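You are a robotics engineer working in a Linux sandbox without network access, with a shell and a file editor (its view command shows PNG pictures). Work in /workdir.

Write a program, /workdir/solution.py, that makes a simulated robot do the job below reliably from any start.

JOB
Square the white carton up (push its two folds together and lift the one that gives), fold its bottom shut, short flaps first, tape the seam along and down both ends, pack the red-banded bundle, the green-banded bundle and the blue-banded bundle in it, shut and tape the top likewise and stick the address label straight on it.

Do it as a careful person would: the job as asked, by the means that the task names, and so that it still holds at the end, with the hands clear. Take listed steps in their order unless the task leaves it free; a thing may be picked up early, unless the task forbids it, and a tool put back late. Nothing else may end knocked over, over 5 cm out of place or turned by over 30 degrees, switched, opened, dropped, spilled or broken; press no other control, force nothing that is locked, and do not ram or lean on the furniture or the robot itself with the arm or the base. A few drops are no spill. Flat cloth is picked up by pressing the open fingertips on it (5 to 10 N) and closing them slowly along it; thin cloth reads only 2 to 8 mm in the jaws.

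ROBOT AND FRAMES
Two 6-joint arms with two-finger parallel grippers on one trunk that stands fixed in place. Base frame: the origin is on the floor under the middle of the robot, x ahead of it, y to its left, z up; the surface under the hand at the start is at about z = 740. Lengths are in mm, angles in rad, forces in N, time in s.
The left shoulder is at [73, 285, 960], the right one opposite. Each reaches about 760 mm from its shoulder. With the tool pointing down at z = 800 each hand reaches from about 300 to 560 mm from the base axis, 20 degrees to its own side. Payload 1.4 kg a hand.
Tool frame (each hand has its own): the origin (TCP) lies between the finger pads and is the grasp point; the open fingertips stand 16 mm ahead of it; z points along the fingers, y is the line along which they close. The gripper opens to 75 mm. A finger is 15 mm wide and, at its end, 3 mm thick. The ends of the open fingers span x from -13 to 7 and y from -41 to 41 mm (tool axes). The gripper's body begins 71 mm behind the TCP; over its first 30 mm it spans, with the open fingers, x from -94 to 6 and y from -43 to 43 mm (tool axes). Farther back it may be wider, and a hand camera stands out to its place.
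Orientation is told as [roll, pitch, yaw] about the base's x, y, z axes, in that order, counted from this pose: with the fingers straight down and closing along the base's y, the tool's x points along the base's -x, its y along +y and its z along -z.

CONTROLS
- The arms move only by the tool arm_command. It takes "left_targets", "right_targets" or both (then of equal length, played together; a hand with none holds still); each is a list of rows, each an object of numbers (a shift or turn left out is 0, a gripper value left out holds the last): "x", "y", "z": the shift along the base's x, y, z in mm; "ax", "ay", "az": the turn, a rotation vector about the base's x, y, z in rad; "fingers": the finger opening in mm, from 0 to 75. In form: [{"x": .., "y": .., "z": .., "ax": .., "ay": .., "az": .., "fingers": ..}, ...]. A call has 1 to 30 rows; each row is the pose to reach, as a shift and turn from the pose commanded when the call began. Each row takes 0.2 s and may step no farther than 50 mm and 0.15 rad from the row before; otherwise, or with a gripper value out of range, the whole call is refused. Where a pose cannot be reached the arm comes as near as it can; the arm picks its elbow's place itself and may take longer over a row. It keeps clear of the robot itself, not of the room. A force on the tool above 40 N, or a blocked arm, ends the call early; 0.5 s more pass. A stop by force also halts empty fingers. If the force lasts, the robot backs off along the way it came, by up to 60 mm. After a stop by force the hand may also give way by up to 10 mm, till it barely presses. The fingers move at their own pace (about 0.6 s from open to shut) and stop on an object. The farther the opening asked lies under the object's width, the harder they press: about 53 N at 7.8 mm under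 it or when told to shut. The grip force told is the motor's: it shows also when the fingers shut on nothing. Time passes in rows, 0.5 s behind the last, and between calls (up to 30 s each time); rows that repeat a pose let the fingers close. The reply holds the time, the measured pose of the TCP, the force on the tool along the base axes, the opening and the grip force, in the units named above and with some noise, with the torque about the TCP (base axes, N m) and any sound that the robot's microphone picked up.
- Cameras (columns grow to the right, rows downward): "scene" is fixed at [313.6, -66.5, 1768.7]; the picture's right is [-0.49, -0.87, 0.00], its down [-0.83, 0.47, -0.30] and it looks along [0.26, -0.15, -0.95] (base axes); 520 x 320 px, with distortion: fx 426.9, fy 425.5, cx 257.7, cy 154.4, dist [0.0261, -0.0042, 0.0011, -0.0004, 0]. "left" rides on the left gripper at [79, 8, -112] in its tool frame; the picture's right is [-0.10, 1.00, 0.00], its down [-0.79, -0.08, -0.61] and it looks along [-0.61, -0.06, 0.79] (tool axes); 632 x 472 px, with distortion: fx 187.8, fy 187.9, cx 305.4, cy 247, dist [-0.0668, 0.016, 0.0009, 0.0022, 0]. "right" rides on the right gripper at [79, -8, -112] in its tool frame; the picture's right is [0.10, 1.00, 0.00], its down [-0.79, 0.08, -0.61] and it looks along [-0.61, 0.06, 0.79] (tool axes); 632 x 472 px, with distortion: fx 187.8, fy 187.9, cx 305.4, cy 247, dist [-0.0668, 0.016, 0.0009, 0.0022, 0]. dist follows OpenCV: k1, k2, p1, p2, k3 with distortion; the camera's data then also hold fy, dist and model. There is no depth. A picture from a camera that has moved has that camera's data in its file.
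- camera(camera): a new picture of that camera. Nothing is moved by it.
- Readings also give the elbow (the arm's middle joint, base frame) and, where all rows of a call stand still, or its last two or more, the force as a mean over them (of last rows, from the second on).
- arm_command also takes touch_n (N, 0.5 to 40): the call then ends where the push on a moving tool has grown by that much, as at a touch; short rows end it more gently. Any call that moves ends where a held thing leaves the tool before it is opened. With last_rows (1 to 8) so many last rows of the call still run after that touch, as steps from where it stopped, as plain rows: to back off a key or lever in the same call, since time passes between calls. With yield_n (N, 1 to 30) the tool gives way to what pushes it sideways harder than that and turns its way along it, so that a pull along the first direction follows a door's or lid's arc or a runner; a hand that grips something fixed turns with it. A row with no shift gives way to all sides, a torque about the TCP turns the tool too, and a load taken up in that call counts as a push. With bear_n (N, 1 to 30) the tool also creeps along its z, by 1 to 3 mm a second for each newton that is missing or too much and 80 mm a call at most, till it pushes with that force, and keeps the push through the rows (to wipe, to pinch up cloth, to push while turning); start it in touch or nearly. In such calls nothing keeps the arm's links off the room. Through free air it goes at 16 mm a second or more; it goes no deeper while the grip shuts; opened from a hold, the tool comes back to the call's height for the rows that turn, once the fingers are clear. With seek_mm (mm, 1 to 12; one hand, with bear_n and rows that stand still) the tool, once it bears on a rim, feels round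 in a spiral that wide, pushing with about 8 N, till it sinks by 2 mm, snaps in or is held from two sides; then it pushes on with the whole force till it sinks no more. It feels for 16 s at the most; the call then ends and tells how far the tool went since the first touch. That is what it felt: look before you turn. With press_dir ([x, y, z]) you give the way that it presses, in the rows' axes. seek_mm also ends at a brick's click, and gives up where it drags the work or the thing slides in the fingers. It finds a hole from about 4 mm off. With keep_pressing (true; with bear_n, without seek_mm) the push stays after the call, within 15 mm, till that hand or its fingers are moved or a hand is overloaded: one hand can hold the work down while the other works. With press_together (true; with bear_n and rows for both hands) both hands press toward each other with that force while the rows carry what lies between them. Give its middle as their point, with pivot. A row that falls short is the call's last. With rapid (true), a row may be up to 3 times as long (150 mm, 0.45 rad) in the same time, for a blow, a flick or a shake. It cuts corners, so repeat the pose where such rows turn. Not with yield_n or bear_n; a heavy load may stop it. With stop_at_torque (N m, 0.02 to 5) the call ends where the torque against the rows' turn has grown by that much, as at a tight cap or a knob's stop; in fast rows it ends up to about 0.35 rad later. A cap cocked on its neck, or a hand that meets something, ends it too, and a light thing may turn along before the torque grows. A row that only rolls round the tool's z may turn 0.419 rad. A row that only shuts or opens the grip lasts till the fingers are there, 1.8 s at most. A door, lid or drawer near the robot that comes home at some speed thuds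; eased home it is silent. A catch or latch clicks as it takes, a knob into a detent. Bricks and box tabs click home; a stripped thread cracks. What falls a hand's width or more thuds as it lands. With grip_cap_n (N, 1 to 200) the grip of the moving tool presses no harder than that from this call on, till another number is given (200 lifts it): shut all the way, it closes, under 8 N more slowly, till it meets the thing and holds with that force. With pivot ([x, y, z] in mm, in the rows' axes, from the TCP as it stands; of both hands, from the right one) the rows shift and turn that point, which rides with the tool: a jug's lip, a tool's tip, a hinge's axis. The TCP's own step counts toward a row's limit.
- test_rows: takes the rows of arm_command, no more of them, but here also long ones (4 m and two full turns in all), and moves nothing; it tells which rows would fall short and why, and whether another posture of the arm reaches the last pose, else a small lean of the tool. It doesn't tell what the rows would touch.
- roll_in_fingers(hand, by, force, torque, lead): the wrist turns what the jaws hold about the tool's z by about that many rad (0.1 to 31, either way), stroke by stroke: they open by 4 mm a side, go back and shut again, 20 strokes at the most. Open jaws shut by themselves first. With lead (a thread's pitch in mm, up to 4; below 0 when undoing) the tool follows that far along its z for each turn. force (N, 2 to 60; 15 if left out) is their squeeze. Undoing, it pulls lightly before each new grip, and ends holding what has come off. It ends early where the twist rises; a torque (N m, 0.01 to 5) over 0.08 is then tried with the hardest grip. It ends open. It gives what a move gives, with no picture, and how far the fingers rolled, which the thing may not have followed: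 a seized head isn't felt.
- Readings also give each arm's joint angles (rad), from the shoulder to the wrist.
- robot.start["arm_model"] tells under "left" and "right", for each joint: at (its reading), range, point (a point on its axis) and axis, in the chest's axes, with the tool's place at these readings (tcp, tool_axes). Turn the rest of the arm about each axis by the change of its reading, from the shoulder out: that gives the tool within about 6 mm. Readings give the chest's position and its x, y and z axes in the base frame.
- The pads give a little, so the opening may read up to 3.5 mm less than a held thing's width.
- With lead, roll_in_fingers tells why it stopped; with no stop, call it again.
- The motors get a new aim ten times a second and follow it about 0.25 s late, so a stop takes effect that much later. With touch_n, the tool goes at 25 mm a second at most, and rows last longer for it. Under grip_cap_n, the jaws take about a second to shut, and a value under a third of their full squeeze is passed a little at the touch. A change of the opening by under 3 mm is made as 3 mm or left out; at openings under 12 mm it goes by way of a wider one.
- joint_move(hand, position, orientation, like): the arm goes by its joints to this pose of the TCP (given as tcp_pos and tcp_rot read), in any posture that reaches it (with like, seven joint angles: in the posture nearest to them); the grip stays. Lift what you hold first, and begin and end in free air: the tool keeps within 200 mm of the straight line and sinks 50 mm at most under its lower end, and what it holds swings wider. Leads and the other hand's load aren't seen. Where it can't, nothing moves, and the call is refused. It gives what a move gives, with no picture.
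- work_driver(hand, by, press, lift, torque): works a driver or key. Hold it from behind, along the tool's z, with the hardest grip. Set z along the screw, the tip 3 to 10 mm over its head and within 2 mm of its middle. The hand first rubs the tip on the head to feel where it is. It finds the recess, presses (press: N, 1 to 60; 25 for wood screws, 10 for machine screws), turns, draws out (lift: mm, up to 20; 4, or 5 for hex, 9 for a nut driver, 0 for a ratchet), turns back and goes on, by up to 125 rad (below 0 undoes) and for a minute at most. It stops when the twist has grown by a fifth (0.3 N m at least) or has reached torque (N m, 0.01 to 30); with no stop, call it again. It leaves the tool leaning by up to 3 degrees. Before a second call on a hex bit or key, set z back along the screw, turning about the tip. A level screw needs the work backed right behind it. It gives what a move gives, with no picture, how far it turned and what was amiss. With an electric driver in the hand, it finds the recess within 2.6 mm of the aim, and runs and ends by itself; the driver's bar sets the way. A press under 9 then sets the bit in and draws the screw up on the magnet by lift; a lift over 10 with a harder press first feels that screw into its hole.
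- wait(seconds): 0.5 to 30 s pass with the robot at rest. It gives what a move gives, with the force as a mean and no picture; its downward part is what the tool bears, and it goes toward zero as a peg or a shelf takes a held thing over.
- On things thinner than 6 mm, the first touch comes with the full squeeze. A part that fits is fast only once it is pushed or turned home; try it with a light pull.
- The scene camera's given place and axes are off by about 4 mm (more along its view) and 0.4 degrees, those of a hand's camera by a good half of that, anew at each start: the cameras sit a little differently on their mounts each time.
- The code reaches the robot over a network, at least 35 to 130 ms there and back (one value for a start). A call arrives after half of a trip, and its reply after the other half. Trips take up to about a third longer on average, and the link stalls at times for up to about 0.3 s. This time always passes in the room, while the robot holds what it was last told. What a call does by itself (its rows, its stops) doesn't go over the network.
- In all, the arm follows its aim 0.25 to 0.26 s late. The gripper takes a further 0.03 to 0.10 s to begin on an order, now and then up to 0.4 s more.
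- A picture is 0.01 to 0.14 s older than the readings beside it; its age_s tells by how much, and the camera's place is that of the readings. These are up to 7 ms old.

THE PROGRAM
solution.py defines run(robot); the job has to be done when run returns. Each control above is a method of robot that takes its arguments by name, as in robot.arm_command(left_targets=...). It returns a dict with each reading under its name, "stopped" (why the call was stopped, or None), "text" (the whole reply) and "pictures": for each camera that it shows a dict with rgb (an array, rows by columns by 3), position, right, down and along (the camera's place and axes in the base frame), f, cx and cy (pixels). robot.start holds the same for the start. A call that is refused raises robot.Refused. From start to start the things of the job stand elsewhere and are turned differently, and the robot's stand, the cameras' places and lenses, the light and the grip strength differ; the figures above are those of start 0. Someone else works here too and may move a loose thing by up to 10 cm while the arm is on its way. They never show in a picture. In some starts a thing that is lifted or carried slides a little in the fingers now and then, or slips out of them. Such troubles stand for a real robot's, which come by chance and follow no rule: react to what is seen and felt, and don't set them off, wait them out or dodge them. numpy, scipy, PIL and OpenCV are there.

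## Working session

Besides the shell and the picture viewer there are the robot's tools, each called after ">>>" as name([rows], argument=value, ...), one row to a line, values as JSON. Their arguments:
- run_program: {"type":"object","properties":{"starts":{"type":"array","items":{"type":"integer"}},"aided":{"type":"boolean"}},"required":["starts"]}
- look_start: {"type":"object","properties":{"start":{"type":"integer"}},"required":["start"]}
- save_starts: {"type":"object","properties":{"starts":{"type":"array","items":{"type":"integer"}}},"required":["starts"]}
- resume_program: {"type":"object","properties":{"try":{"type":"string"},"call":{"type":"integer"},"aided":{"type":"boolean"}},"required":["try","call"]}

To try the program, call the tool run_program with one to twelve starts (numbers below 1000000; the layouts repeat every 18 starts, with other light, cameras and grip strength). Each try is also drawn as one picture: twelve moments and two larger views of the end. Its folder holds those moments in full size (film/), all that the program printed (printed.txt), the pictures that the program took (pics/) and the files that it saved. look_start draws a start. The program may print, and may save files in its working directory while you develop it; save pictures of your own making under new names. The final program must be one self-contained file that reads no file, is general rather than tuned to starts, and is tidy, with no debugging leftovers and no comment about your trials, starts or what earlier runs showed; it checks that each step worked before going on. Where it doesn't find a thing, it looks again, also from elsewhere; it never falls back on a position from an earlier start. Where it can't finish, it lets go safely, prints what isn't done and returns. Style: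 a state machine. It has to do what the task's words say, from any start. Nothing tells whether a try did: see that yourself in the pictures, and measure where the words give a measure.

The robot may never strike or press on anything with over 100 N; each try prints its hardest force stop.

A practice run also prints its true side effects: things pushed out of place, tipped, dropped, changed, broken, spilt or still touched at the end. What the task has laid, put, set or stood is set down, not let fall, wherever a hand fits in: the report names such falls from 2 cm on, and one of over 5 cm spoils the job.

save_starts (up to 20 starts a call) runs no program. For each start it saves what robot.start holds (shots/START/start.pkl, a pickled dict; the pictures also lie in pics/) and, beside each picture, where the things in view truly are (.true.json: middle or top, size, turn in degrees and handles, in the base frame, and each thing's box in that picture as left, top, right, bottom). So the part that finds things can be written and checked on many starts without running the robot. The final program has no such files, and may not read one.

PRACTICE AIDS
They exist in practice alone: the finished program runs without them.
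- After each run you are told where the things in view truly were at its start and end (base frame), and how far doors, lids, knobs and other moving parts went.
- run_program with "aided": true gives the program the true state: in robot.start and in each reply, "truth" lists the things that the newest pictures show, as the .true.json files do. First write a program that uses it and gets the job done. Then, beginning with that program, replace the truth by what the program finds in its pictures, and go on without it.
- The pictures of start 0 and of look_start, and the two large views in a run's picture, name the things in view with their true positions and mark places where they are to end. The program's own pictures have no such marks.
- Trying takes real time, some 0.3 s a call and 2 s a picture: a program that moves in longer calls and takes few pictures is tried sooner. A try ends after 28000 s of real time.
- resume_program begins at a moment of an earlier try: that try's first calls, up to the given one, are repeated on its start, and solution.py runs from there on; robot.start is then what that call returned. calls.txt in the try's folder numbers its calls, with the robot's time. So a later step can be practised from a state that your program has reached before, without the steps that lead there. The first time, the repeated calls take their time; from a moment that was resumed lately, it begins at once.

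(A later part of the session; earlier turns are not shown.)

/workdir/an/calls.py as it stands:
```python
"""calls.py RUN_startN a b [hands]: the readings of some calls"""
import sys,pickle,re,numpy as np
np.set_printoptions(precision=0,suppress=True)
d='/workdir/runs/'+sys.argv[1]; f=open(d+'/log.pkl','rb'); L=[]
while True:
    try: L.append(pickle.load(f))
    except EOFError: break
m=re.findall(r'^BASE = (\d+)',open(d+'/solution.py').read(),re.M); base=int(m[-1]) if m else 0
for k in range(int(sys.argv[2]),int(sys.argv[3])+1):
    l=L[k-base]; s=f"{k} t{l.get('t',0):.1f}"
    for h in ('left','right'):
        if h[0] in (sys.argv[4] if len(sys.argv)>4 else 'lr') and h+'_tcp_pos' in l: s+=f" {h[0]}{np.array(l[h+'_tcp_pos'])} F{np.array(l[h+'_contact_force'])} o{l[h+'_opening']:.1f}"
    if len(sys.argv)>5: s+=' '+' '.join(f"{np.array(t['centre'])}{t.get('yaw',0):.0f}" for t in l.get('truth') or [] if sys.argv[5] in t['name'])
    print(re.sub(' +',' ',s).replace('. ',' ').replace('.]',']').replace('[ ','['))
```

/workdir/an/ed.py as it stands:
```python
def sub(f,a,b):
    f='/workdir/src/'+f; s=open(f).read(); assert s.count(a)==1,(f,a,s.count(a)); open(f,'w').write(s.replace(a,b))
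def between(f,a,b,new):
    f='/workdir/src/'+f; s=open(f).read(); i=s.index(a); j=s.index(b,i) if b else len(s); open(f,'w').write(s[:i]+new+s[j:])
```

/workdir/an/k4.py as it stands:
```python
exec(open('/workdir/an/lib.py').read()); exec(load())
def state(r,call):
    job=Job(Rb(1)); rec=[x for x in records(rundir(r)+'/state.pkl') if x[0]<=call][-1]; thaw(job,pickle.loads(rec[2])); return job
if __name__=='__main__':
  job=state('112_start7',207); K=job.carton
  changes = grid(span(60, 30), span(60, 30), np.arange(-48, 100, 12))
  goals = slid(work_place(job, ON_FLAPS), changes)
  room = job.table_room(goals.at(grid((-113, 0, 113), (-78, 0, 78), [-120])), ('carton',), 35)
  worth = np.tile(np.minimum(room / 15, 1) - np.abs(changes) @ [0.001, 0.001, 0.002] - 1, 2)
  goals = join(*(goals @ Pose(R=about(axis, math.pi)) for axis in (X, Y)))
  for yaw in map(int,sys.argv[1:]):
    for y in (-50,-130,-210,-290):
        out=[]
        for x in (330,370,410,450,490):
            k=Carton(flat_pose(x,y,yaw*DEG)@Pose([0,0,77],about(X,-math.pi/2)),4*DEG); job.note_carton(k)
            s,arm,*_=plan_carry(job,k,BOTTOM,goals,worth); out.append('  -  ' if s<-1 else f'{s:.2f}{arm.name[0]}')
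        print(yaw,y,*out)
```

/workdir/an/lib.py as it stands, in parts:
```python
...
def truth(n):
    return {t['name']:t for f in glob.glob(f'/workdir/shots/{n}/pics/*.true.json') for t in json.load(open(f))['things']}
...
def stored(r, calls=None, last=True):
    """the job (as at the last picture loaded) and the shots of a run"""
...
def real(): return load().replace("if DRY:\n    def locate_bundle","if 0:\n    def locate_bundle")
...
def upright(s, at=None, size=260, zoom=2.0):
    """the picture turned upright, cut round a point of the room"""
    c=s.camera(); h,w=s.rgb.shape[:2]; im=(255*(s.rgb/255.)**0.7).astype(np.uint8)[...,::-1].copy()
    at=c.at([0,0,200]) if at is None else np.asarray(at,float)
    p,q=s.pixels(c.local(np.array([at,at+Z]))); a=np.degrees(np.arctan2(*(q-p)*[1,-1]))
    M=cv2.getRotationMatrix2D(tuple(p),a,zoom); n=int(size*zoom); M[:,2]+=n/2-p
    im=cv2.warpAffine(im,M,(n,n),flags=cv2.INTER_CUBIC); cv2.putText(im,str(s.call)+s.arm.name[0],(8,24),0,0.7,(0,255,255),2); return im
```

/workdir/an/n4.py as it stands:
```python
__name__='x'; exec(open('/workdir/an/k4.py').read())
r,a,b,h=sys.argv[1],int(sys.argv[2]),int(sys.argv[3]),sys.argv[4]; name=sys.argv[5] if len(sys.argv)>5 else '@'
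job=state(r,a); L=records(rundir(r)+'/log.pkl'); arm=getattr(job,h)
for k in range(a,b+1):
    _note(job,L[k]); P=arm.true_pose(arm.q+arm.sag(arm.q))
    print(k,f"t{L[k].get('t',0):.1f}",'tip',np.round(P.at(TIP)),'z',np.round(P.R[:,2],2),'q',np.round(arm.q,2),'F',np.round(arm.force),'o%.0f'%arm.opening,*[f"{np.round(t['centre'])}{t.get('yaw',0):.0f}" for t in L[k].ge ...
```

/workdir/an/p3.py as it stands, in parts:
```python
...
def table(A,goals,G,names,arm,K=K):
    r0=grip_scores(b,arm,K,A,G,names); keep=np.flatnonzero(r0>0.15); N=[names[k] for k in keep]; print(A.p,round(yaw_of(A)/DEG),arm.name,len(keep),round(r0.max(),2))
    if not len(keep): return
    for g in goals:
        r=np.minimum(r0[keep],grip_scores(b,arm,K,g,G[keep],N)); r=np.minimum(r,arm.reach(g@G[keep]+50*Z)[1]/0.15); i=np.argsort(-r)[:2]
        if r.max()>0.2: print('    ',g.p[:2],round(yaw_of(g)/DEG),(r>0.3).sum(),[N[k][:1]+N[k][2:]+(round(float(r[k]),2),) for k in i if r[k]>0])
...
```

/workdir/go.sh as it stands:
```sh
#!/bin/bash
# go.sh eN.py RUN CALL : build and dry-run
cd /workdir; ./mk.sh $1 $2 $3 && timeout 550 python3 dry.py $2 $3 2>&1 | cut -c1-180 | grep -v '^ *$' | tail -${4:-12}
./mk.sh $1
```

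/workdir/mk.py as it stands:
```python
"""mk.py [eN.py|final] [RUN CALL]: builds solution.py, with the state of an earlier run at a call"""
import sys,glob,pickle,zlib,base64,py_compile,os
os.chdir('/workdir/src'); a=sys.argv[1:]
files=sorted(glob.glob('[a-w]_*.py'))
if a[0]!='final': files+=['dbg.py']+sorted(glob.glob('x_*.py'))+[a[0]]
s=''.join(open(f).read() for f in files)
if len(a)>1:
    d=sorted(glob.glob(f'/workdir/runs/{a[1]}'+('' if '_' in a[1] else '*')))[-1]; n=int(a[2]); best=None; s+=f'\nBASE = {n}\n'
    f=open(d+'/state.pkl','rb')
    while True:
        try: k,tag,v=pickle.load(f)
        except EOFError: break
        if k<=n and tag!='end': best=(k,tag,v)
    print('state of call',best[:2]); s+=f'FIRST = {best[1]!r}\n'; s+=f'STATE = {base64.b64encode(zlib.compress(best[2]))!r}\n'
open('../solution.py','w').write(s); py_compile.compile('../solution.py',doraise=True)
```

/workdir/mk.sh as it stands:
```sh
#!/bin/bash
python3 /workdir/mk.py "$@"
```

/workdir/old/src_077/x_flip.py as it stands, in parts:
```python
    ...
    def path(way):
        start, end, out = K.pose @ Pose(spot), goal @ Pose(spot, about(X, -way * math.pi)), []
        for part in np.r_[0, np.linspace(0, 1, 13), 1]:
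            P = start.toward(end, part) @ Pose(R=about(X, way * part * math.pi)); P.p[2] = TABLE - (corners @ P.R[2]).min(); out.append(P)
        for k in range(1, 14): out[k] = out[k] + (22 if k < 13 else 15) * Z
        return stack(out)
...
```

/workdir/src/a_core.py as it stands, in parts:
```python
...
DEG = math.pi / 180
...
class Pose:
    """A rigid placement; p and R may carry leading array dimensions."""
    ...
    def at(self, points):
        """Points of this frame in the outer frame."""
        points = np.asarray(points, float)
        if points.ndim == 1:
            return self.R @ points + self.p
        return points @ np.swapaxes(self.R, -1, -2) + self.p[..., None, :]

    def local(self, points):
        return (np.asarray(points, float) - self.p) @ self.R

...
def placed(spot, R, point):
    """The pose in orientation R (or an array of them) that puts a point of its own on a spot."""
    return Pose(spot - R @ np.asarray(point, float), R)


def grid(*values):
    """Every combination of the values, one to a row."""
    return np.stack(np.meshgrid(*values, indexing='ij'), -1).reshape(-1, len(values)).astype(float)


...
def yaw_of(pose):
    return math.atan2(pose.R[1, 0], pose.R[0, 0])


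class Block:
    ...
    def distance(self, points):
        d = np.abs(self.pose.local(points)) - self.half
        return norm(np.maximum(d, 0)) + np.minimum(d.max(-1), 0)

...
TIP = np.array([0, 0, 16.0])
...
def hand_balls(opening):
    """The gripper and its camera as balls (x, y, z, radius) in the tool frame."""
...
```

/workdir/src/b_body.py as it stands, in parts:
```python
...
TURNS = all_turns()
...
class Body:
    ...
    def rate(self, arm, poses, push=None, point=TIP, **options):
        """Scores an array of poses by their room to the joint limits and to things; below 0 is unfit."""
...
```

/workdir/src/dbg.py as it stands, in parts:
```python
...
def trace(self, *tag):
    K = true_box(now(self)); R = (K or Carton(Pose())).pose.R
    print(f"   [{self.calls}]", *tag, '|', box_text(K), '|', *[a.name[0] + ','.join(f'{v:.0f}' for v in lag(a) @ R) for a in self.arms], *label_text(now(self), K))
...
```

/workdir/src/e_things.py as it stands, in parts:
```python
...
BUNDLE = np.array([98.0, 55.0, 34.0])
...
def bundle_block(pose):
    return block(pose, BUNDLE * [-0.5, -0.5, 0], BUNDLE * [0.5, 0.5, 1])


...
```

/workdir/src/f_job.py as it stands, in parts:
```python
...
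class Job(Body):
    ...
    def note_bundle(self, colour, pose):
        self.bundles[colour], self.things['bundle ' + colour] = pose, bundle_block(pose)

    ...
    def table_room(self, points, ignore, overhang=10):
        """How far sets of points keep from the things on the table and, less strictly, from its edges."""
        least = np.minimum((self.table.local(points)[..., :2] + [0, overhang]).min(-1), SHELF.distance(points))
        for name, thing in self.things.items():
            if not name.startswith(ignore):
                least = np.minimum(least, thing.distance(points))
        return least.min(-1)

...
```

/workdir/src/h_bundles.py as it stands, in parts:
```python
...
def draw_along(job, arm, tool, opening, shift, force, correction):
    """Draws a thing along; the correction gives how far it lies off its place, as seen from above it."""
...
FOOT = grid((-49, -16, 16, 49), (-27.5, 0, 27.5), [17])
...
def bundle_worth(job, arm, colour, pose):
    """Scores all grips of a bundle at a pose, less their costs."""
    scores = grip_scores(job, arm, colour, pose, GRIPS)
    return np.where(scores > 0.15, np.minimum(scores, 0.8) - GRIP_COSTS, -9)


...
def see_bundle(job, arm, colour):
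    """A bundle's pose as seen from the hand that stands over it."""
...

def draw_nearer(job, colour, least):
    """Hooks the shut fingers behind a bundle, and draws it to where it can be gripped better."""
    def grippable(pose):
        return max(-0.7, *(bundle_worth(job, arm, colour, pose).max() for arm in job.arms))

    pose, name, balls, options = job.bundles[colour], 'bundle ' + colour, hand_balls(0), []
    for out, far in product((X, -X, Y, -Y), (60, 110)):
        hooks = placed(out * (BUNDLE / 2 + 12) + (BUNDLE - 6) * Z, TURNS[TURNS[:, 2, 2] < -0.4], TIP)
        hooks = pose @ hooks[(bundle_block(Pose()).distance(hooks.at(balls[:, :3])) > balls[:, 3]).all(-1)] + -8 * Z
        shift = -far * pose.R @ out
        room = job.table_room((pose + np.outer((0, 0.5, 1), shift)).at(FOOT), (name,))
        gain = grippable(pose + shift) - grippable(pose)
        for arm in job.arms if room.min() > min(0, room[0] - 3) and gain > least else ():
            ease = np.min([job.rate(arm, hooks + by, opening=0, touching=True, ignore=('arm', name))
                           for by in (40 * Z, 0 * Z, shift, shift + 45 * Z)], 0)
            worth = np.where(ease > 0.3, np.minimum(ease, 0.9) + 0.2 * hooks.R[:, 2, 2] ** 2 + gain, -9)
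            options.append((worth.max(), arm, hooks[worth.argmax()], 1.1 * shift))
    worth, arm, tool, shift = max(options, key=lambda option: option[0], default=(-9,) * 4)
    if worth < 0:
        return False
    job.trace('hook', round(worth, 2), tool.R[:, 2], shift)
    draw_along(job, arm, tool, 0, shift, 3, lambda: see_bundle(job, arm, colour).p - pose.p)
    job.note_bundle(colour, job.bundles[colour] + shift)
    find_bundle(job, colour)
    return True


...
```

```bash
cd /workdir && tail -8 src/a_core.py; head -70 src/b_body.py; cat src/f_job.py src/w_run.py src/e4.py
```

```text
        tool, places, ways = self.chain(np.asarray(q) + errors[:6] * DEG)
        hand = np.vstack([hand_balls(self.fingers if opening is None else opening),
                          self.load if load is None else load])
        links = [places[..., a, :] * (1 - t) + places[..., a + 1, :] * t
                 for a, t in ((1, 0.45), (1, 0.7), (1, 1), (2, 0.25), (2, 0.5), (2, 0.75), (3, 0.6))]
        links += [places[..., a, :] + self.side * far * ways[..., a, :] for a, far in ((3, 22), (3, -22), (4, 48), (4, 70))]
        centres = np.concatenate([np.stack(links, -2), tool.at(hand[:, :3])], -2) + errors[6:9]
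        return centres, np.r_[LINK_RADII, hand[:, 3]]


# ---------------------------------------------------------------- moving

SHELF_TOP = 856.0
SHELF = block(Pose(), (-130, -432, 815), (163, 432, SHELF_TOP))
FEET = [block(Pose(), (10, y - 45, SHELF_TOP), (125, y + 45, 930)) for y in (-300, 300)]
MAST = block(Pose(), (-125, -62, SHELF_TOP), (-16, 62, 1800))
ROW_MM, ROW_RAD = 46.0, 0.135
MOST_GIVE = 101.0       # an arm whose command lies much farther off counts as blocked
NO_LOAD = np.zeros((0, 4))
NEAR_TIP = np.clip(20 + 0.3 * hand_balls(0)[:, 2], 0, None)     # room that the fingers need not keep at work


def all_turns(directions=200, rolls=12):
    """Orientations spread evenly over all that there are."""
    k = np.arange(directions) + 0.5
    up, around = 1 - 2 * k / directions, k * math.pi * (3 - math.sqrt(5))
    ring = np.sqrt(1 - up ** 2)
    frames = np.array([axes(z, x=X) for z in np.column_stack([ring * np.cos(around), ring * np.sin(around), up])])
    return (frames[:, None] @ about(Z, np.arange(rolls) * 2 * math.pi / rolls)).reshape(-1, 3, 3)


TURNS = all_turns()


def padded(radii):
    """The radii of an arm's balls with the room that the robot keeps between its arms' links."""
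    return radii + np.where(radii >= 35, 24, np.where(radii >= 19, 14, 4))


def apart(balls, others):
    """The room between an arm's balls, for each of its postures, and the other's in any of theirs."""
    (centres, radii), spots = balls, others[0].reshape(-1, 3)
    squares = (centres ** 2).sum(-1)[..., None] + (spots ** 2).sum(-1) - 2 * centres @ spots.T
    gaps = np.sqrt(np.maximum(squares, 0)) - np.resize(padded(others[1]), len(spots)) - padded(radii)[:, None]
    return gaps.min((-1, -2))


class Step:
    """Where the tool is to be, the force that it is to exert at a point of it, and the opening."""

    def __init__(self, pose, push=None, fingers=None, point=TIP):
        self.pose, self.push, self.fingers, self.point = pose, push, fingers, point


def lag(arm):
    """How far the working point of a tool stands off its aim."""
    return arm.true_pose().at(arm.aim.point) - arm.aim.pose.at(arm.aim.point)


class Body:
    """Both arms, moved in terms of where the tools truly are."""

    def __init__(self, robot):
        self.robot = robot
        self.left, self.right = Arm('left'), Arm('right')
        self.arms = (self.left, self.right)
        self.things = {}
        self.random = np.random.default_rng(1)
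        self.note(robot.start)
        for arm in self.arms:
            arm.fingers, arm.sent = min(arm.opening, 75.0), arm.read
            arm.aim = Step(arm.true_pose())

    def other(self, arm):
        return self.right if arm is self.left else self.left

    def note(self, reply):
        for arm in self.arms:


# ---------------------------------------------------------------- the robot at its job

class Job(Body):
    """The robot, with what it knows of the things of its job."""

    def __init__(self, robot):
        super().__init__(robot)
        self.table = self.flat = self.carton = self.gun = self.gun_home = None
        self.label = self.label_hold = self.label_place = self.taken = None
        self.bundles, self.packed, self.seams, self.visits = {}, [], 0, Counter()

    def note_bundle(self, colour, pose):
        self.bundles[colour], self.things['bundle ' + colour] = pose, bundle_block(pose)

    def note_gun(self, pose):
        self.gun = pose
        self.things |= gun_blocks(pose)

    def note_label(self, pose):
        self.label = pose
        self.things |= {'label sheet': block(pose, (-38, -57, -2), (38, 57, 2)),
                        'feeder head': block(pose, (-28, -25, -40), (28, 85, 0)),
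                        'feeder foot': block(pose, (-60, -25, -75), (60, 85, -40))}

    def note_flat(self, pose):
        self.forget('carton')
        self.flat, self.carton, self.things['carton'] = pose, None, block(pose, (-185, -127, 0), (185, 127, 12))

    def note_carton(self, carton):
        self.carton = carton
        self.things |= carton.blocks()

    def forget(self, name):
        self.things = {other: thing for other, thing in self.things.items() if not other.startswith(name)}

    def take(self, arm, name, grip, balls, weight):
        """Notes that a thing is no longer where it lay, but in a hand."""
        self.forget(name)
        self.taken = name
        arm.hold(grip, balls, weight)

    def table_room(self, points, ignore, overhang=10):
        """How far sets of points keep from the things on the table and, less strictly, from its edges."""
        least = np.minimum((self.table.local(points)[..., :2] + [0, overhang]).min(-1), SHELF.distance(points))
        for name, thing in self.things.items():
            if not name.startswith(ignore):
                least = np.minimum(least, thing.distance(points))
        return least.min(-1)

    def rest(self, arm):
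        """Draws an arm back over its own base."""
        pose = arm.tool([0.25 if arm is self.left else -0.55, -0.25, 1.45, 1.35, math.pi / 2, 0])
        if max(np.multiply(arm.aim.pose.gap(pose), (1, 100))) > 25:
            self.travel(arm, pose)

    def make_way(self, arm, postures):
        """Draws an arm back, clear of some postures that the other is about to take."""
        q = grid(np.arange(-0.9, 0.31, 0.15), (-0.25, -0.5), (1.45, 1.75), [1.35], [math.pi / 2], [0])
        room = np.minimum(self.clearance(arm, q, other_q=postures), 45)
        self.travel(arm, arm.tool(q[(room - 5 * norm(q - arm.q)).argmax()]))

    def shot(self, arm):
        picture = self.note(self.robot.camera(camera=arm.name))['pictures'][arm.name]
        arm.mount = mount_of(arm, picture)
        return Shot(self, arm, picture)

    def see_hold(self, arm, outline, hold, balls, doubt):
        """Sees how a thing lies in the hand."""
        arm.hold(hold, weight=arm.weight[0])
        seen = locate_held(self.shot(arm), outline, hold, doubt)
        arm.hold(seen, balls, arm.weight[0])
        self.trace('hold', seen.p, turn_of(seen.R @ hold.R.T) / DEG)
        return seen

    def in_view(self, arm, poses, points):
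        """The part of some points that a hand's camera would see, for an array of tool poses."""
        cameras = poses @ arm.mount
        eyes = cameras.p[:, None]
        rays, length = unit(points - eyes), norm(points - eyes)
        local = rays @ cameras.R
        seen = (np.abs(local[..., :2]) < [1.45, 1.15] * local[..., 2:]).all(-1)
        for one in self.arms:
            centres, radii = one.balls(one.reach(poses)[0] if one is arm else one.q)
            apart = norm(centres - eyes)[:, None]
            behind = rays @ np.swapaxes(centres - eyes, -1, -2) > np.sqrt(np.abs(apart ** 2 - (radii + 6) ** 2))
            seen &= ~(behind & (apart > radii + 26) & (apart < length[..., None] + radii)).any(-1)
        for thing in (SHELF, *self.things.values()):
            seen &= ~thing.hides(eyes, points)
        return seen.mean(-1)

    def viewpoints(self, arm, points, distances, slant=0.55, side=Z, count=6000):
        """Free tool poses that look at some points from a range of distances and from one side, up to a cosine.

        Gives them with their fitness and the part of the points in view.
        """
        turns = Rotation.from_quat(self.random.normal(size=(count, 4))).as_matrix()
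        sights = (turns @ unit([-0.15, 0, 1] + self.random.normal(0, (0.1, 0.25, 0), (count, 3)))[..., None])[..., 0]
        eyes = points.mean(0) - self.random.uniform(*distances, (count, 1)) * sights
        poses = Pose(eyes - turns @ arm.mount.p, turns)
        poses = poses[(-sights @ side > slant) & (arm.reach(poses)[1] > 0.1)]
        fitness = self.rate(arm, poses)
        if not (fitness > 0.6).any():
            raise Failed(f'the {arm.name} arm finds no place to look from')
        return poses[fitness > 0.6], fitness[fitness > 0.6], self.in_view(arm, poses[fitness > 0.6], points)

    def look_from(self, arm, points, distances=(200, 330), slant=0.6, afresh=False, side=Z):
        """Takes a picture of some points from a good place, near to where the arm is or (afresh) unlike it."""
        poses, fitness, part = self.viewpoints(arm, points, distances, slant, side)
        effort = np.abs(arm.reach(poses)[0] - arm.q).max(-1)
        self.travel(arm, poses[(part + 0.3 * fitness - (-0.1 if afresh else 0.12) * effort).argmax()])
        return self.shot(arm)

    def nearer_arm(self, point):
        return self.left if point[1] > 0 else self.right


# ---------------------------------------------------------------- the state machine

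PATIENCE, MOST_VISITS = 3, 25
AFTER_FAILURE = {square_up: place_flat, fold_short: review_flaps, fold_long: review_flaps, swing: review_flaps,
                 take_gun: review_flaps, tape: check_tape, put_gun_down: check_tape, check_tape: review_flaps,
                 pack: line_up, take_label: reach_label, stick_label: review_label}     # other states are tried again


def ease_off(job, arm):
    job.move(arm, arm.true_pose())


def put_back(job, arm):
    """Lays what a hand holds where it came from."""
    if arm.held and job.taken == 'gun':
        put_gun_down(job)
    elif arm.held and job.taken == 'carton':
        set_carton_down(job, arm, job.carton.pose)
    elif arm.held:
        colour = job.taken.split()[-1]
        lay_bundle(job, arm, colour, arm.grasp, job.bundles[colour])


def set_down(job, arm):
    """Lowers what a hand still holds till it rests on what is below, and opens the fingers."""
    if arm.held:
        centres, radii = arm.balls(arm.q)
        job.shift(arm, (TABLE - (centres[:, 2] - radii).min()) * Z, touch_n=8)
        job.grip(arm, 75)
        job.shift(arm, 50 * Z)


def let_go(job, arms):
    """Ends all pushing, lays down what is held, and draws the arms back; the higher one first."""
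    arms = sorted(arms, key=lambda arm: -arm.read.p[2])
    for act in (ease_off, put_back, put_back, set_down, Job.rest, Job.rest):
        for arm in arms:
            with suppress(Exception):
                act(job, arm)


def report(job):
    steps = {'squaring the carton up': job.carton, 'shutting and taping its bottom': job.seams > 0,
             **{f'packing the {colour}-banded bundle': colour in job.packed for colour in BANDS},
             'shutting and taping its top': job.seams > 1, 'sticking the label on': job.label_place}
    undone = [name for name, done in steps.items() if not done]
    print('Not done: ' + ', '.join(undone) if undone else 'The carton is packed, taped and labelled.')


def enter(job, state):
    return state(job)


def recover(job, state):
    """Lets go as far as is needed after a state has failed, and gives the state in which that can be made good."""
    if state is take_gun and holds_lid(job):
        let_go(job, [job.right])
        return take_gun
    if not job.label_hold:
        let_go(job, job.arms)
    return AFTER_FAILURE.get(state, state)


def work(job, state):
    """Each state does one step, checks it, and gives the next."""
    failures = Counter()
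    while state and job.visits[state] < MOST_VISITS:
        job.visits[state] += 1
        try:
            failures[state], state = 0, enter(job, state)
        except Exception as reason:
            print(f'{state.__name__}: {reason}')
            failures[state] += 1
            if failures[state] <= PATIENCE:
                state = recover(job, state)
            elif state is return_gun:
                let_go(job, job.arms)
                state = reach_label
            else:
                break
    let_go(job, job.arms)
    report(job)


def run(robot):
    work(Job(robot), survey)
MOST_FAILS = 4
traced('sight_carton', lambda r, job, s, *a, **k: f'{s.call}{s.arm.name[0]} {r and kdiff(r, true_box(s.truth))}')
traced('find_carton', lambda r, job, *a, **k: kdiff(r, true_box(now(job))))
def true_gun(T): return true_pose_of('red tape gun', T) @ Pose([31.4, 6.2, 29])
traced('locate', lambda r, shots, o, *a, **k: f"{shots[0].call} {r[1]:.2f} " + (f"{off(r[0], true_gun(shots[0].truth))} z{r[0].p[2] - GUN_HEIGHT:.0f}" if o is GUN and 'red tape gun' in shots[0].truth else
       f"{off(r[0], true_pose_of('address label', shots[0].truth), 180)} z{r[0].p[2] - shots[0].truth['address label']['centre'][2]:.0f}" if o is LABEL and 'address label' in shots[0].truth else ''))
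def main(job):
    work(job, globals()[FIRST] if STATE else survey)
UNTIL = ()
if DRY:
    def check_tape(job): job.seams += 1; return return_gun if job.carton.taped else turn_over
```

```bash
cd /workdir && time ./go.sh e4.py 114_start123 69 14; ls runs | tail -30; python3 an/calls.py 116_start120 100 118 r
```

```text
state of call (69, 'shelve')
[570] -> stick_label t=131 real=94
   sight_carton 573r (157 62 44 y47.0 s-83 90 90 90 90)
   [573] aim True [0. 0. 0.] [0. 0. 0.] | [ 293. -336.  747.] yaw -135 [ 0. -1. -0.] th 2 L0 R0 F0 B0 | l0,0,0 r0,0,0
   [574] laid 0.6781235956957523 [ 0.03  0.1  -1.  ] | [ 293. -336.  747.] yaw -135 [ 0. -1. -0.] th 2 L0 R0 F0 B0 | l0,0,0 r0,0,0
   [578] released | [ 293. -336.  747.] yaw -135 [ 0. -1. -0.] th 2 L0 R0 F0 B0 | l0,0,0 r0,0,0
[579] -> press_label t=131 real=95
   sight_carton 582r (157 62 44 y47.0 s-83 90 90 90 90)
   locate 582 1.00 (-207 -130 -43.0) z29
   [582] label 1.0 [ -0. -31.   3.] -90.0 | [ 293. -336.  747.] yaw -135 [ 0. -1. -0.] th 2 L0 R0 F0 B0 | l0,0,0 r0,0,0
   sight_carton 594r (157 62 44 y47.0 s-83 90 90 90 90)
   locate 594 1.00 (-207 -130 -43.0) z29
   [594] label 1.0 [ -0. -31.   3.] -90.0 | [ 293. -336.  747.] yaw -135 [ 0. -1. -0.] th 2 L0 R0 F0 B0 | l0,0,0 r0,0,0
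The carton is packed, taped and labelled.
end 597
112_start3
112_start4
112_start7
112_start8
112_start9
113_start11
114_start10
114_start108
114_start110
114_start112
114_start113
114_start116
114_start117
114_start120
114_start122
114_start123
114_start125
114_start7
116_start111
116_start112
116_start113
116_start114
116_start115
116_start116
116_start117
116_start118
116_start120
116_start121
116_start122
116_start124
100 t210.5 r[117 -100 886] F[-1 -0 4] o54.4
101 t212.1 r[117 -100 886] F[-0 0 0] o72.2
102 t213.3 r[117 -101 928] F[0 0 -1] o72.2
103 t0.0
104 t220.2 r[656 -35 832] F[-11 -3 -0] o72.2
105 t0.0
106 t221.3 r[654 -34 815] F[-9 -3 0] o72.2
107 t222.7 r[655 -34 779] F[-6 -3 2] o72.2
108 t224.3 r[664 -31 790] F[2 1 0] o0.0
109 t225.7 r[656 -34 778] F[-1 -2 1] o73.9
110 t226.9 r[654 -34 819] F[-3 -1 -1] o73.9
111 t227.7 r[655 -34 820] F[1 2 1] o73.9
112 t228.5 r[654 -33 821] F[10 3 -1] o73.9
113 t232.7 r[289 -433 1139] F[1 -1 2] o73.9
114 t238.8 r[656 -36 829] F[-6 -2 0] o73.9
115 t0.0
116 t239.8 r[656 -36 830] F[-2 -1 0] o73.9
117 t240.7 r[656 -36 830] F[0 0 0] o73.9
118 t244.9 r[289 -435 1139] F[1 -0 1] o73.9
real	1m38.318s
user	1m44.019s
sys	0m1.929s
```

```bash
cd /workdir && cat an/o2.py; sed -n 1,60p an/n7.py; ls runs/116_start120/pics | tail -22; cat an/lib.py | head -60
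```

```text
exec(open('/workdir/an/n7.py').read())
S=first_states('shelve')
for n,colour in ((9,'green'),(12,'red'),(14,'red')):
    job=job_of(S[n][1])
    for c in BANDS:
        if c!=colour: job.forget('bundle '+c)
    pose, name, balls, options = job.bundles[colour], 'bundle ' + colour, hand_balls(0), []
    print(n,np.round(pose.p),round(yaw_of(pose)/DEG),'now',[round(bundle_worth(job, arm, colour, pose).max(),2) for arm in job.arms])
    for out, far in product((X, -X, Y, -Y), (60, 110)):
        hooks = placed(out * (BUNDLE / 2 + 12) + (BUNDLE - 6) * Z, TURNS[TURNS[:, 2, 2] < -0.4], TIP)
        hooks = pose @ hooks[(bundle_block(Pose()).distance(hooks.at(balls[:, :3])) > balls[:, 3]).all(-1)]
        shift = -far * pose.R @ out
        room = job.table_room((pose + np.outer((0, 0.5, 1), shift)).at(FOOT), (name,))
        then = max(-0.7, *(bundle_worth(job, arm, colour, pose + shift).max() for arm in job.arms))
        o=[]
        for arm in job.arms:
            ease = np.min([job.rate(arm, hooks + by, opening=0, touching=True, ignore=('arm', name)) for by in (35 * Z, -8 * Z, shift - 8 * Z, shift + 45 * Z)], 0)
            o.append(f"{arm.name[0]} {ease.max():.2f} p{math.degrees(math.acos(-hooks.R[ease.argmax(),2,2])):.0f}")
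        print('  ',np.round(shift[:2]),np.round(room),'then %.2f'%then,*o)
__name__='x'; exec(open('/workdir/an/k4.py').read())
def first_states(tag,pat='11[24]*'):
    out={}
    for d in sorted(glob.glob('/workdir/runs/'+pat)):
        if not os.path.exists(d+'/state.pkl'): continue
        R=[x for x in records(d+'/state.pkl') if x[1]==tag]
        if R: out[int(d.split('start')[1])%18]=(os.path.basename(d),R[0][2])
    return dict(sorted(out.items()))
def job_of(s):
    job=Job(Rb(1)); TRUTH.clear(); thaw(job,pickle.loads(s)); job.visits=Counter(); return job
if sys.argv[0].endswith('n7.py'):
  rows, slants = grid((0, -20, 20, -32, 32), span(70, 10)), grid((0, -10, 10, -20, 20), (0, -11, 11, -22, 22))
  for n,(r,s) in first_states('shelve').items():
    job=job_of(s); out=[]
    for c,P in job.bundles.items():
        others={k:job.things.pop(k) for k in list(job.things) if k.startswith('bundle') and c not in k}
        best=max(((bundle_worth(job,a,c,P),a) for a in job.arms),key=lambda o:o[0].max()); W,a=best; i,j=np.unravel_index(W.argmax(),W.shape)
        job.things|=others
        if W.max()<0.5: out.append(f"{c[0]}({P.p[0]:.0f},{P.p[1]:.0f},{(yaw_of(P)/DEG+90)%180-90:.0f}) wall{job.things['wall'].distance(P.at(FOOT)).min():.0f} {a.name[0]} {W.max():.2f} cost{GRIP_COSTS[i,j]:.2f} {rows[i%len(rows)]}{slants[j]}")
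    print(n,r,*out)
078_right.json
078_right.png
080_right.json
080_right.png
082_right.json
082_right.png
085_right.json
085_right.png
089_left.json
089_left.png
095_left.json
095_left.png
109_left.json
109_left.png
113_right.json
113_right.png
126_right.json
126_right.png
129_right.json
129_right.png
140_right.json
140_right.png
import glob,pickle,json,os,sys
os.environ['DRY']='1'
def load():
    return ''.join(open(f).read() for f in sorted(glob.glob('/workdir/src/[a-w]_*.py'))+['/workdir/src/dbg.py'])
def truth(n):
    return {t['name']:t for f in glob.glob(f'/workdir/shots/{n}/pics/*.true.json') for t in json.load(open(f))['things']}
class Rb:
    def __init__(s,n=1): s.start=pickle.load(open(f'/workdir/shots/{n}/start.pkl','rb'))
def records(f):
    out=[]; f=open(f,'rb')
    while True:
        try: out.append(pickle.load(f))
        except EOFError: return out
def rundir(r): return sorted(glob.glob(f'/workdir/runs/{r}'+('' if '_' in r else '*')))[-1]
def stored(r, calls=None, last=True):
    """the job (as at the last picture loaded) and the shots of a run"""
    d=rundir(r); job=Job(Rb(1)); shots=[]
    recs=records(d+'/shots.pkl'); files=sorted((f for f in glob.glob(d+'/pics/*.png') if 'scene' not in f), key=lambda f:int(os.path.basename(f).split('_')[0]))[-len(recs):]
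    for (call,name,pic,fz,T),f in zip(recs,files):
        if calls is not None and call not in calls: continue
        TRUTH.clear(); thaw(job,fz); pic['rgb']=cv2.imread(f)[...,::-1].copy()
        s=Shot(job,getattr(job,name),pic); s.call=call; s.truth=T; shots.append(s)
    return job,shots
def draw(s, *outlines, gamma=0.8, blocks=()):
    im=(255*(s.rgb/255.)**gamma).astype(np.uint8)[...,::-1].copy(); im[s.blank]=im[s.blank]*0.6+(40,0,40); c=s.camera()
    for o,col in zip(outlines,((0,255,0),(0,0,255),(255,0,0),(0,255,255),(255,0,255),(255,255,0))*3):
        ok=o.faces(c.p)
        for t in blocks: ok&=~t.hides(c.p,o.points)
        for p in s.pixels(c.local(o.points[ok])):
            if np.abs(p).max()<2000: im[min(max(int(p[1]+.5),0),im.shape[0]-1),min(max(int(p[0]+.5),0),im.shape[1]-1)]=col; cv2.circle(im,(int(p[0]+.5),int(p[1]+.5)),1,col,-1)
    im=im[::-1,::-1].copy(); cv2.putText(im,str(getattr(s,'call',''))+s.arm.name[0],(30,40),0,0.7,(0,255,255),2); return im
def sheet(ims,n=3,scale=0.75,name='a'):
    ims=[cv2.resize(i,None,fx=scale,fy=scale,interpolation=cv2.INTER_AREA if scale<1 else cv2.INTER_CUBIC) for i in ims]
    while len(ims)%n: ims.append(ims[0]*0)
    cv2.imwrite(f'/workdir/v/{name}.png',np.vstack([np.hstack(ims[i:i+n]) for i in range(0,len(ims),n)]))
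os.makedirs('/tmp/dry',exist_ok=True); os.chdir('/tmp/dry')
def real(): return load().replace("if DRY:\n    def locate_bundle","if 0:\n    def locate_bundle")
def kdiff(K,T):
    d=K.pose.p-T.pose.p; return f"({d[0]:.0f} {d[1]:.0f} {d[2]:.0f} y{wrap(yaw_of(K.pose)-yaw_of(T.pose))/DEG:.1f} s{(K.skew-T.skew)/DEG:.1f} "+' '.join(f'{(K.angles[s,1]-T.angles[s,1])/DEG:.0f}' for s in SIDES)+')'
def upright(s, at=None, size=260, zoom=2.0):
    """the picture turned upright, cut round a point of the room"""
    c=s.camera(); h,w=s.rgb.shape[:2]; im=(255*(s.rgb/255.)**0.7).astype(np.uint8)[...,::-1].copy()
    at=c.at([0,0,200]) if at is None else np.asarray(at,float)
    p,q=s.pixels(c.local(np.array([at,at+Z]))); a=np.degrees(np.arctan2(*(q-p)*[1,-1]))
    M=cv2.getRotationMatrix2D(tuple(p),a,zoom); n=int(size*zoom); M[:,2]+=n/2-p
    im=cv2.warpAffine(im,M,(n,n),flags=cv2.INTER_CUBIC); cv2.putText(im,str(s.call)+s.arm.name[0],(8,24),0,0.7,(0,255,255),2); return im
```

```bash
cd /workdir && cat > an/p1.py <<'E'
__name__='x'; exec(open('/workdir/an/lib.py').read()); exec(real())
job,shots=stored('116_start120',(103,105,115))
ims=[upright(s,[666,-37,760],240,2) for s in shots]
ims.append(cv2.imread(sorted(glob.glob('/workdir/runs/116_start120/pics/000_scene.png'))[0]))
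ims[-1]=cv2.resize(ims[-1],(780,480))
cv2.imwrite('/workdir/v/a.png',np.hstack(ims[1:]))
for s in shots: print(s.call, {k:(np.round(v['centre']),v.get('yaw_deg',v.get('turn'))) for k,v in s.truth.items() if 'red-' in k})
print(job.table.p, yaw_of(job.table)/DEG, job.table.local(np.array([666,-37,740.])))
E
python3 an/p1.py; grep -n "at the bundle" runs/116_start120/printed.txt | cut -c1-200; python3 an/n4.py 116_start120 104 110 right red
```

```text
103 {'red-banded bundle': (array([666., -37., 757.]), None)}
105 {'red-banded bundle': (array([666., -37., 757.]), None)}
115 {'red-banded bundle': (array([725., -51., 757.]), None)}
[582.13 163.26 740.  ] -136.00297884194123 [ 78.77 202.32   0.  ]
20:   [79] at the bundle | [ 321. -271.  747.] yaw -121 [ 0. -1.  0.] th 2 L0 R0 F0 B0 | l0,-1,1 r0,0,-0
24:   [94] at the bundle | [ 321. -271.  746.] yaw -121 [ 0. -1. -0.] th 2 L0 R-0 F0 B0 | l1,2,1 r-0,-0,-0
28:   [107] at the bundle | [ 322. -271.  745.] yaw -121 [-0.01 -1.    0.  ] th 2 L0 R-0 F0 B0 | l1,1,1 r0,-2,-1
104 t220.2 tip [658. -35. 812.] z [ 0.4   0.56 -0.72] q [ 0.37  1.18  0.74  0.52  1.18 -0.95] F [-11.  -3.  -0.] o72 [666. -37. 757.]-79
105 t0.0 tip [658. -35. 812.] z [ 0.4   0.56 -0.72] q [ 0.37  1.18  0.74  0.52  1.18 -0.95] F [-11.  -3.  -0.] o72 [666. -37. 757.]-79
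106 t221.3 tip [657. -34. 795.] z [ 0.38  0.58 -0.72] q [ 0.37  1.22  0.73  0.51  1.16 -0.98] F [-9. -3.  0.] o72 [666. -37. 757.]-79
107 t222.7 tip [657. -34. 759.] z [ 0.37  0.58 -0.72] q [ 0.37  1.28  0.76  0.43  1.15 -0.98] F [-6. -3.  2.] o72 [666. -37. 757.]-79
108 t224.3 tip [666. -30. 771.] z [ 0.41  0.6  -0.69] q [ 0.37  1.26  0.76  0.39  1.15 -0.99] F [2. 1. 0.] o0 [701. -43. 757.]-101
109 t225.7 tip [658. -34. 759.] z [ 0.38  0.58 -0.72] q [ 0.37  1.27  0.77  0.41  1.15 -0.98] F [-1. -2.  1.] o74 [725. -51. 757.]-104
110 t226.9 tip [656. -34. 800.] z [ 0.37  0.58 -0.72] q [ 0.37  1.22  0.71  0.54  1.15 -0.98] F [-3. -1. -1.] o74 [725. -51. 757.]-104
```

View /workdir/v/a.png

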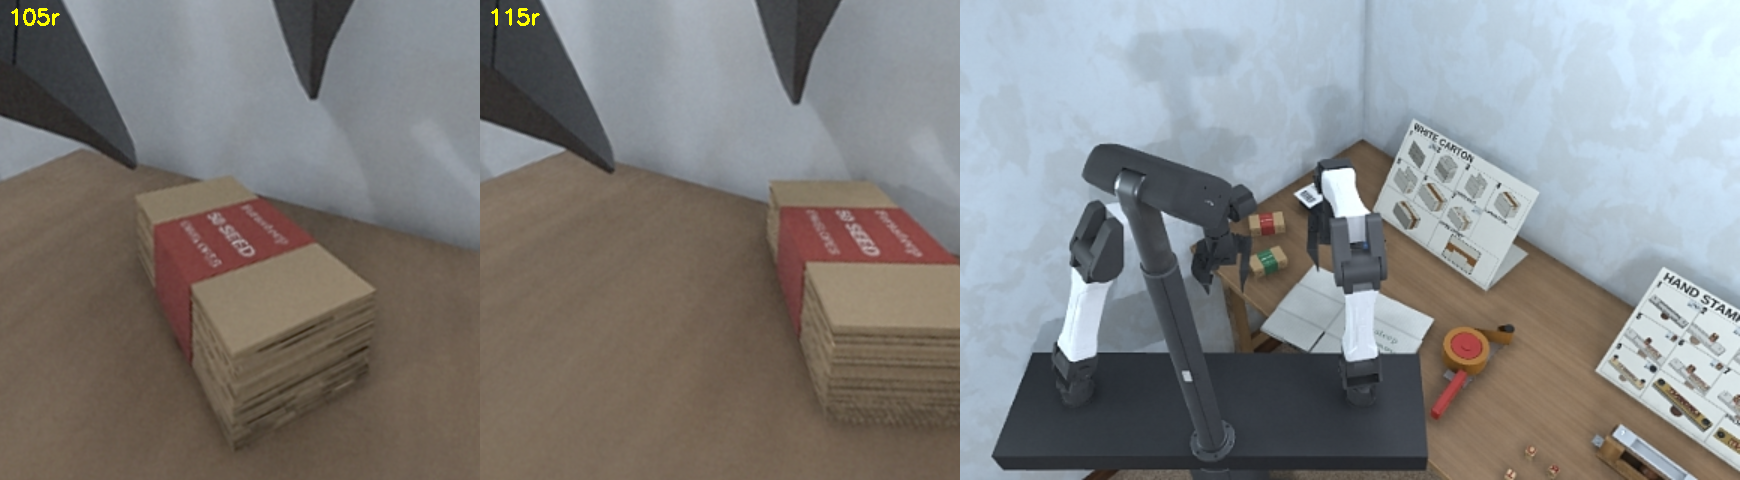

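```bash
cd /workdir && python3 an/n7.py; cat an/o1.py; cat an/ed.py
```

```text
0 114_start108 r(678,-11,55) wall1 r 0.44 cost0.36 [-20. -50.][-10.   0.]
1 112_start1
2 114_start110
3 112_start3
4 114_start112
5 114_start113
7 114_start7
8 114_start116
9 114_start117 g(685,17,70) wall24 r -0.37 cost0.75 [  0. -50.][-20. -22.]
10 114_start10 r(677,-17,-23) wall10 l 0.44 cost0.36 [-20. -50.][10.  0.]
11 112_start11
12 114_start120 r(658,-45,-80) wall38 r 0.07 cost0.73 [  0. -40.][-20. -22.]
13 112_start13
14 114_start122 r(584,53,-37) wall-1 r 0.06 cost0.68 [-32. -50.][20. 11.]
15 114_start123
16 112_start16
17 114_start125
exec(open('/workdir/an/n7.py').read())
def pick_bundle(job,arm,colour,grip,hold):
    q,room=arm.reach(job.bundles[colour]@grip); sc=grip_scores(job,arm,colour,job.bundles[colour],stack([grip]))[0]
    k=np.argwhere(norm(GRIPS.p-grip.p)+norm((GRIPS.R-grip.R).reshape(*GRIPS.p.shape[:2],9))<1e-6)[0]
    out.append(f"{colour[0]}{arm.name[0].upper()} s{sc:.1f} c{GRIP_COSTS[k[0],k[1]]:.2f} p{math.degrees(math.acos(-grip.R[2,2])):.0f}")
def lay_bundle(job,arm,colour,hold,goal): job.note_bundle(colour,goal); out.append(f"->{goal.p[0]:.0f},{goal.p[1]:.0f};")
def drag(job,arm,corners,force):
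    c,r=arm.balls(arm.reach(corners[0])[0],0)
    out.append(f"HOOK {arm.name[0]} p{math.degrees(math.acos(-corners[0].R[2,2])):.0f} {np.round(corners[0].p)} {np.round(corners[1].p-corners[0].p)[:2]} room {arm.reach(corners[0])[1]:.2f} wall {(job.things['wall'].distance(c)-r).min():.0f};")
def see_bundle(job,arm,colour): return job.bundles[colour]
def find_bundle(job,colour): pass
Job.rest=Job.travel=Job.move=Job.settle=Job.trace=lambda *a,**k: None
for n,(r,s) in first_states('shelve').items():
    if sys.argv[1:] and str(n) not in sys.argv[1:]: continue
    job=job_of(s); out=[]; t=time.time()
    try:
        for it in range(10):
            if shelve(job) is not shelve: break
    except Failed as e: out.append(str(e))
    print(n,*out,f't{time.time()-t:.0f}',flush=True)
def sub(f,a,b):
    f='/workdir/src/'+f; s=open(f).read(); assert s.count(a)==1,(f,a,s.count(a)); open(f,'w').write(s.replace(a,b))
def between(f,a,b,new):
    f='/workdir/src/'+f; s=open(f).read(); i=s.index(a); j=s.index(b,i) if b else len(s); open(f,'w').write(s[:i]+new+s[j:])
```

```bash
cd /workdir && cat > /tmp/e.py <<'E'
import sys; sys.path.insert(0,'/workdir/an')
from ed import *
sub('h_bundles.py','grid((0, -10, 10, -20, 20), (0, -11, 11, -22, 22))','grid((0, -10, 10, -15, 15), (0, -11, 11, -22, 22))')
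between('h_bundles.py','def draw_nearer','    job.note_bundle(colour, job.bundles[colour] + shift)','''def draw_nearer(job, colour, least):
    """Draws a bundle to where it can be gripped better, with the shut fingers hooked behind it or pressed on it."""
    def grippable(pose):
        return max(-0.7, *(bundle_worth(job, arm, colour, pose).max() for arm in job.arms))

    pose, name, balls, options = job.bundles[colour], 'bundle ' + colour, hand_balls(0), []
    for out, far in product((X, -X, Y, -Y), (60, 110)):
        shift = -far * pose.R @ out
        room = job.table_room((pose + np.outer((0, 0.5, 1), shift)).at(FOOT), (name,))
        gain = grippable(pose + shift) - grippable(pose)
        ways = ((out * (BUNDLE / 2 + 12) + (BUNDLE - 6) * Z, 0.4, 3, 0), (-10 * out + (BUNDLE + 10) * Z, 0.75, 9, 0.5))
        for arm, (spot, steep, force, cost) in product(job.arms, ways) if room.min() > min(0, room[0] - 3) else ():
            tools = placed(spot, TURNS[TURNS[:, 2, 2] < -steep], TIP)
            tools = pose @ tools[(bundle_block(Pose()).distance(tools.at(balls[:, :3])) > balls[:, 3]).all(-1)] + -8 * Z
            ease = np.min([job.rate(arm, tools + by, opening=0, touching=True, ignore=('arm', name))
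                           for by in (40 * Z, 0 * Z, shift, shift + 45 * Z)], 0)
            worth = np.where((ease > 0.3) & (gain > least), np.minimum(ease, 0.9) + 0.2 * tools.R[:, 2, 2] ** 2, -9)
            options.append((worth.max() + gain - cost, arm, tools[worth.argmax()], 1.1 * shift, force))
    worth, arm, tool, shift, force = max(options, key=lambda option: option[0], default=(-9,) * 5)
    if worth < -1:
        return False
    job.trace('hook', round(worth, 2), tool.R[:, 2], shift, force)
    draw_along(job, arm, tool, 0, shift, force, lambda: see_bundle(job, arm, colour).p - pose.p)
''')
E
python3 /tmp/e.py; sed -i 's/HOOK {arm.name\[0\]}/HOOK{force} {arm.name[0]}/' an/o1.py; (for n in 9 12 14 0 10; do python3 an/o1.py $n & done; wait)
```

```text
0 gR s1.0 c0.00 p0 ->116,-10; bR s0.8 c0.26 p33 ->116,-105; rR s0.9 c0.33 p52 ->116,85; t2
10 rL s0.8 c0.36 p51 ->92,-10; gR s1.0 c0.00 p0 ->116,85; bR s0.8 c0.07 p40 ->116,-105; t3
9 rL s1.0 c0.00 p0 ->116,-10; bR s1.0 c0.05 p30 ->116,-105; HOOK9 l p39 [666.  21. 788.] [-114.   40.] room 0.15 wall 32; gR s1.0 c0.17 p40 ->116,85; t5
12 gL s1.0 c0.05 p30 ->116,-10; bR s1.0 c0.02 p10 ->116,-105; HOOK9 r p30 [640. -47. 790.] [-119.  -20.] room 0.24 wall 72; rR s1.0 c0.03 p20 ->116,85; t6
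14 gL s1.0 c0.00 p0 ->116,-10; bL s0.9 c0.02 p10 ->116,-105; HOOK3 r p38 [599.  80. 773.] [-73. -97.] room 0.29 wall -9; rR s1.0 c0.00 p0 ->116,85; t10
```

```bash
cd /workdir && ./mk.sh e4.py && grep -n "^STATE\|^FIRST" solution.py | cut -c1-80
```

```text
(no output)
```

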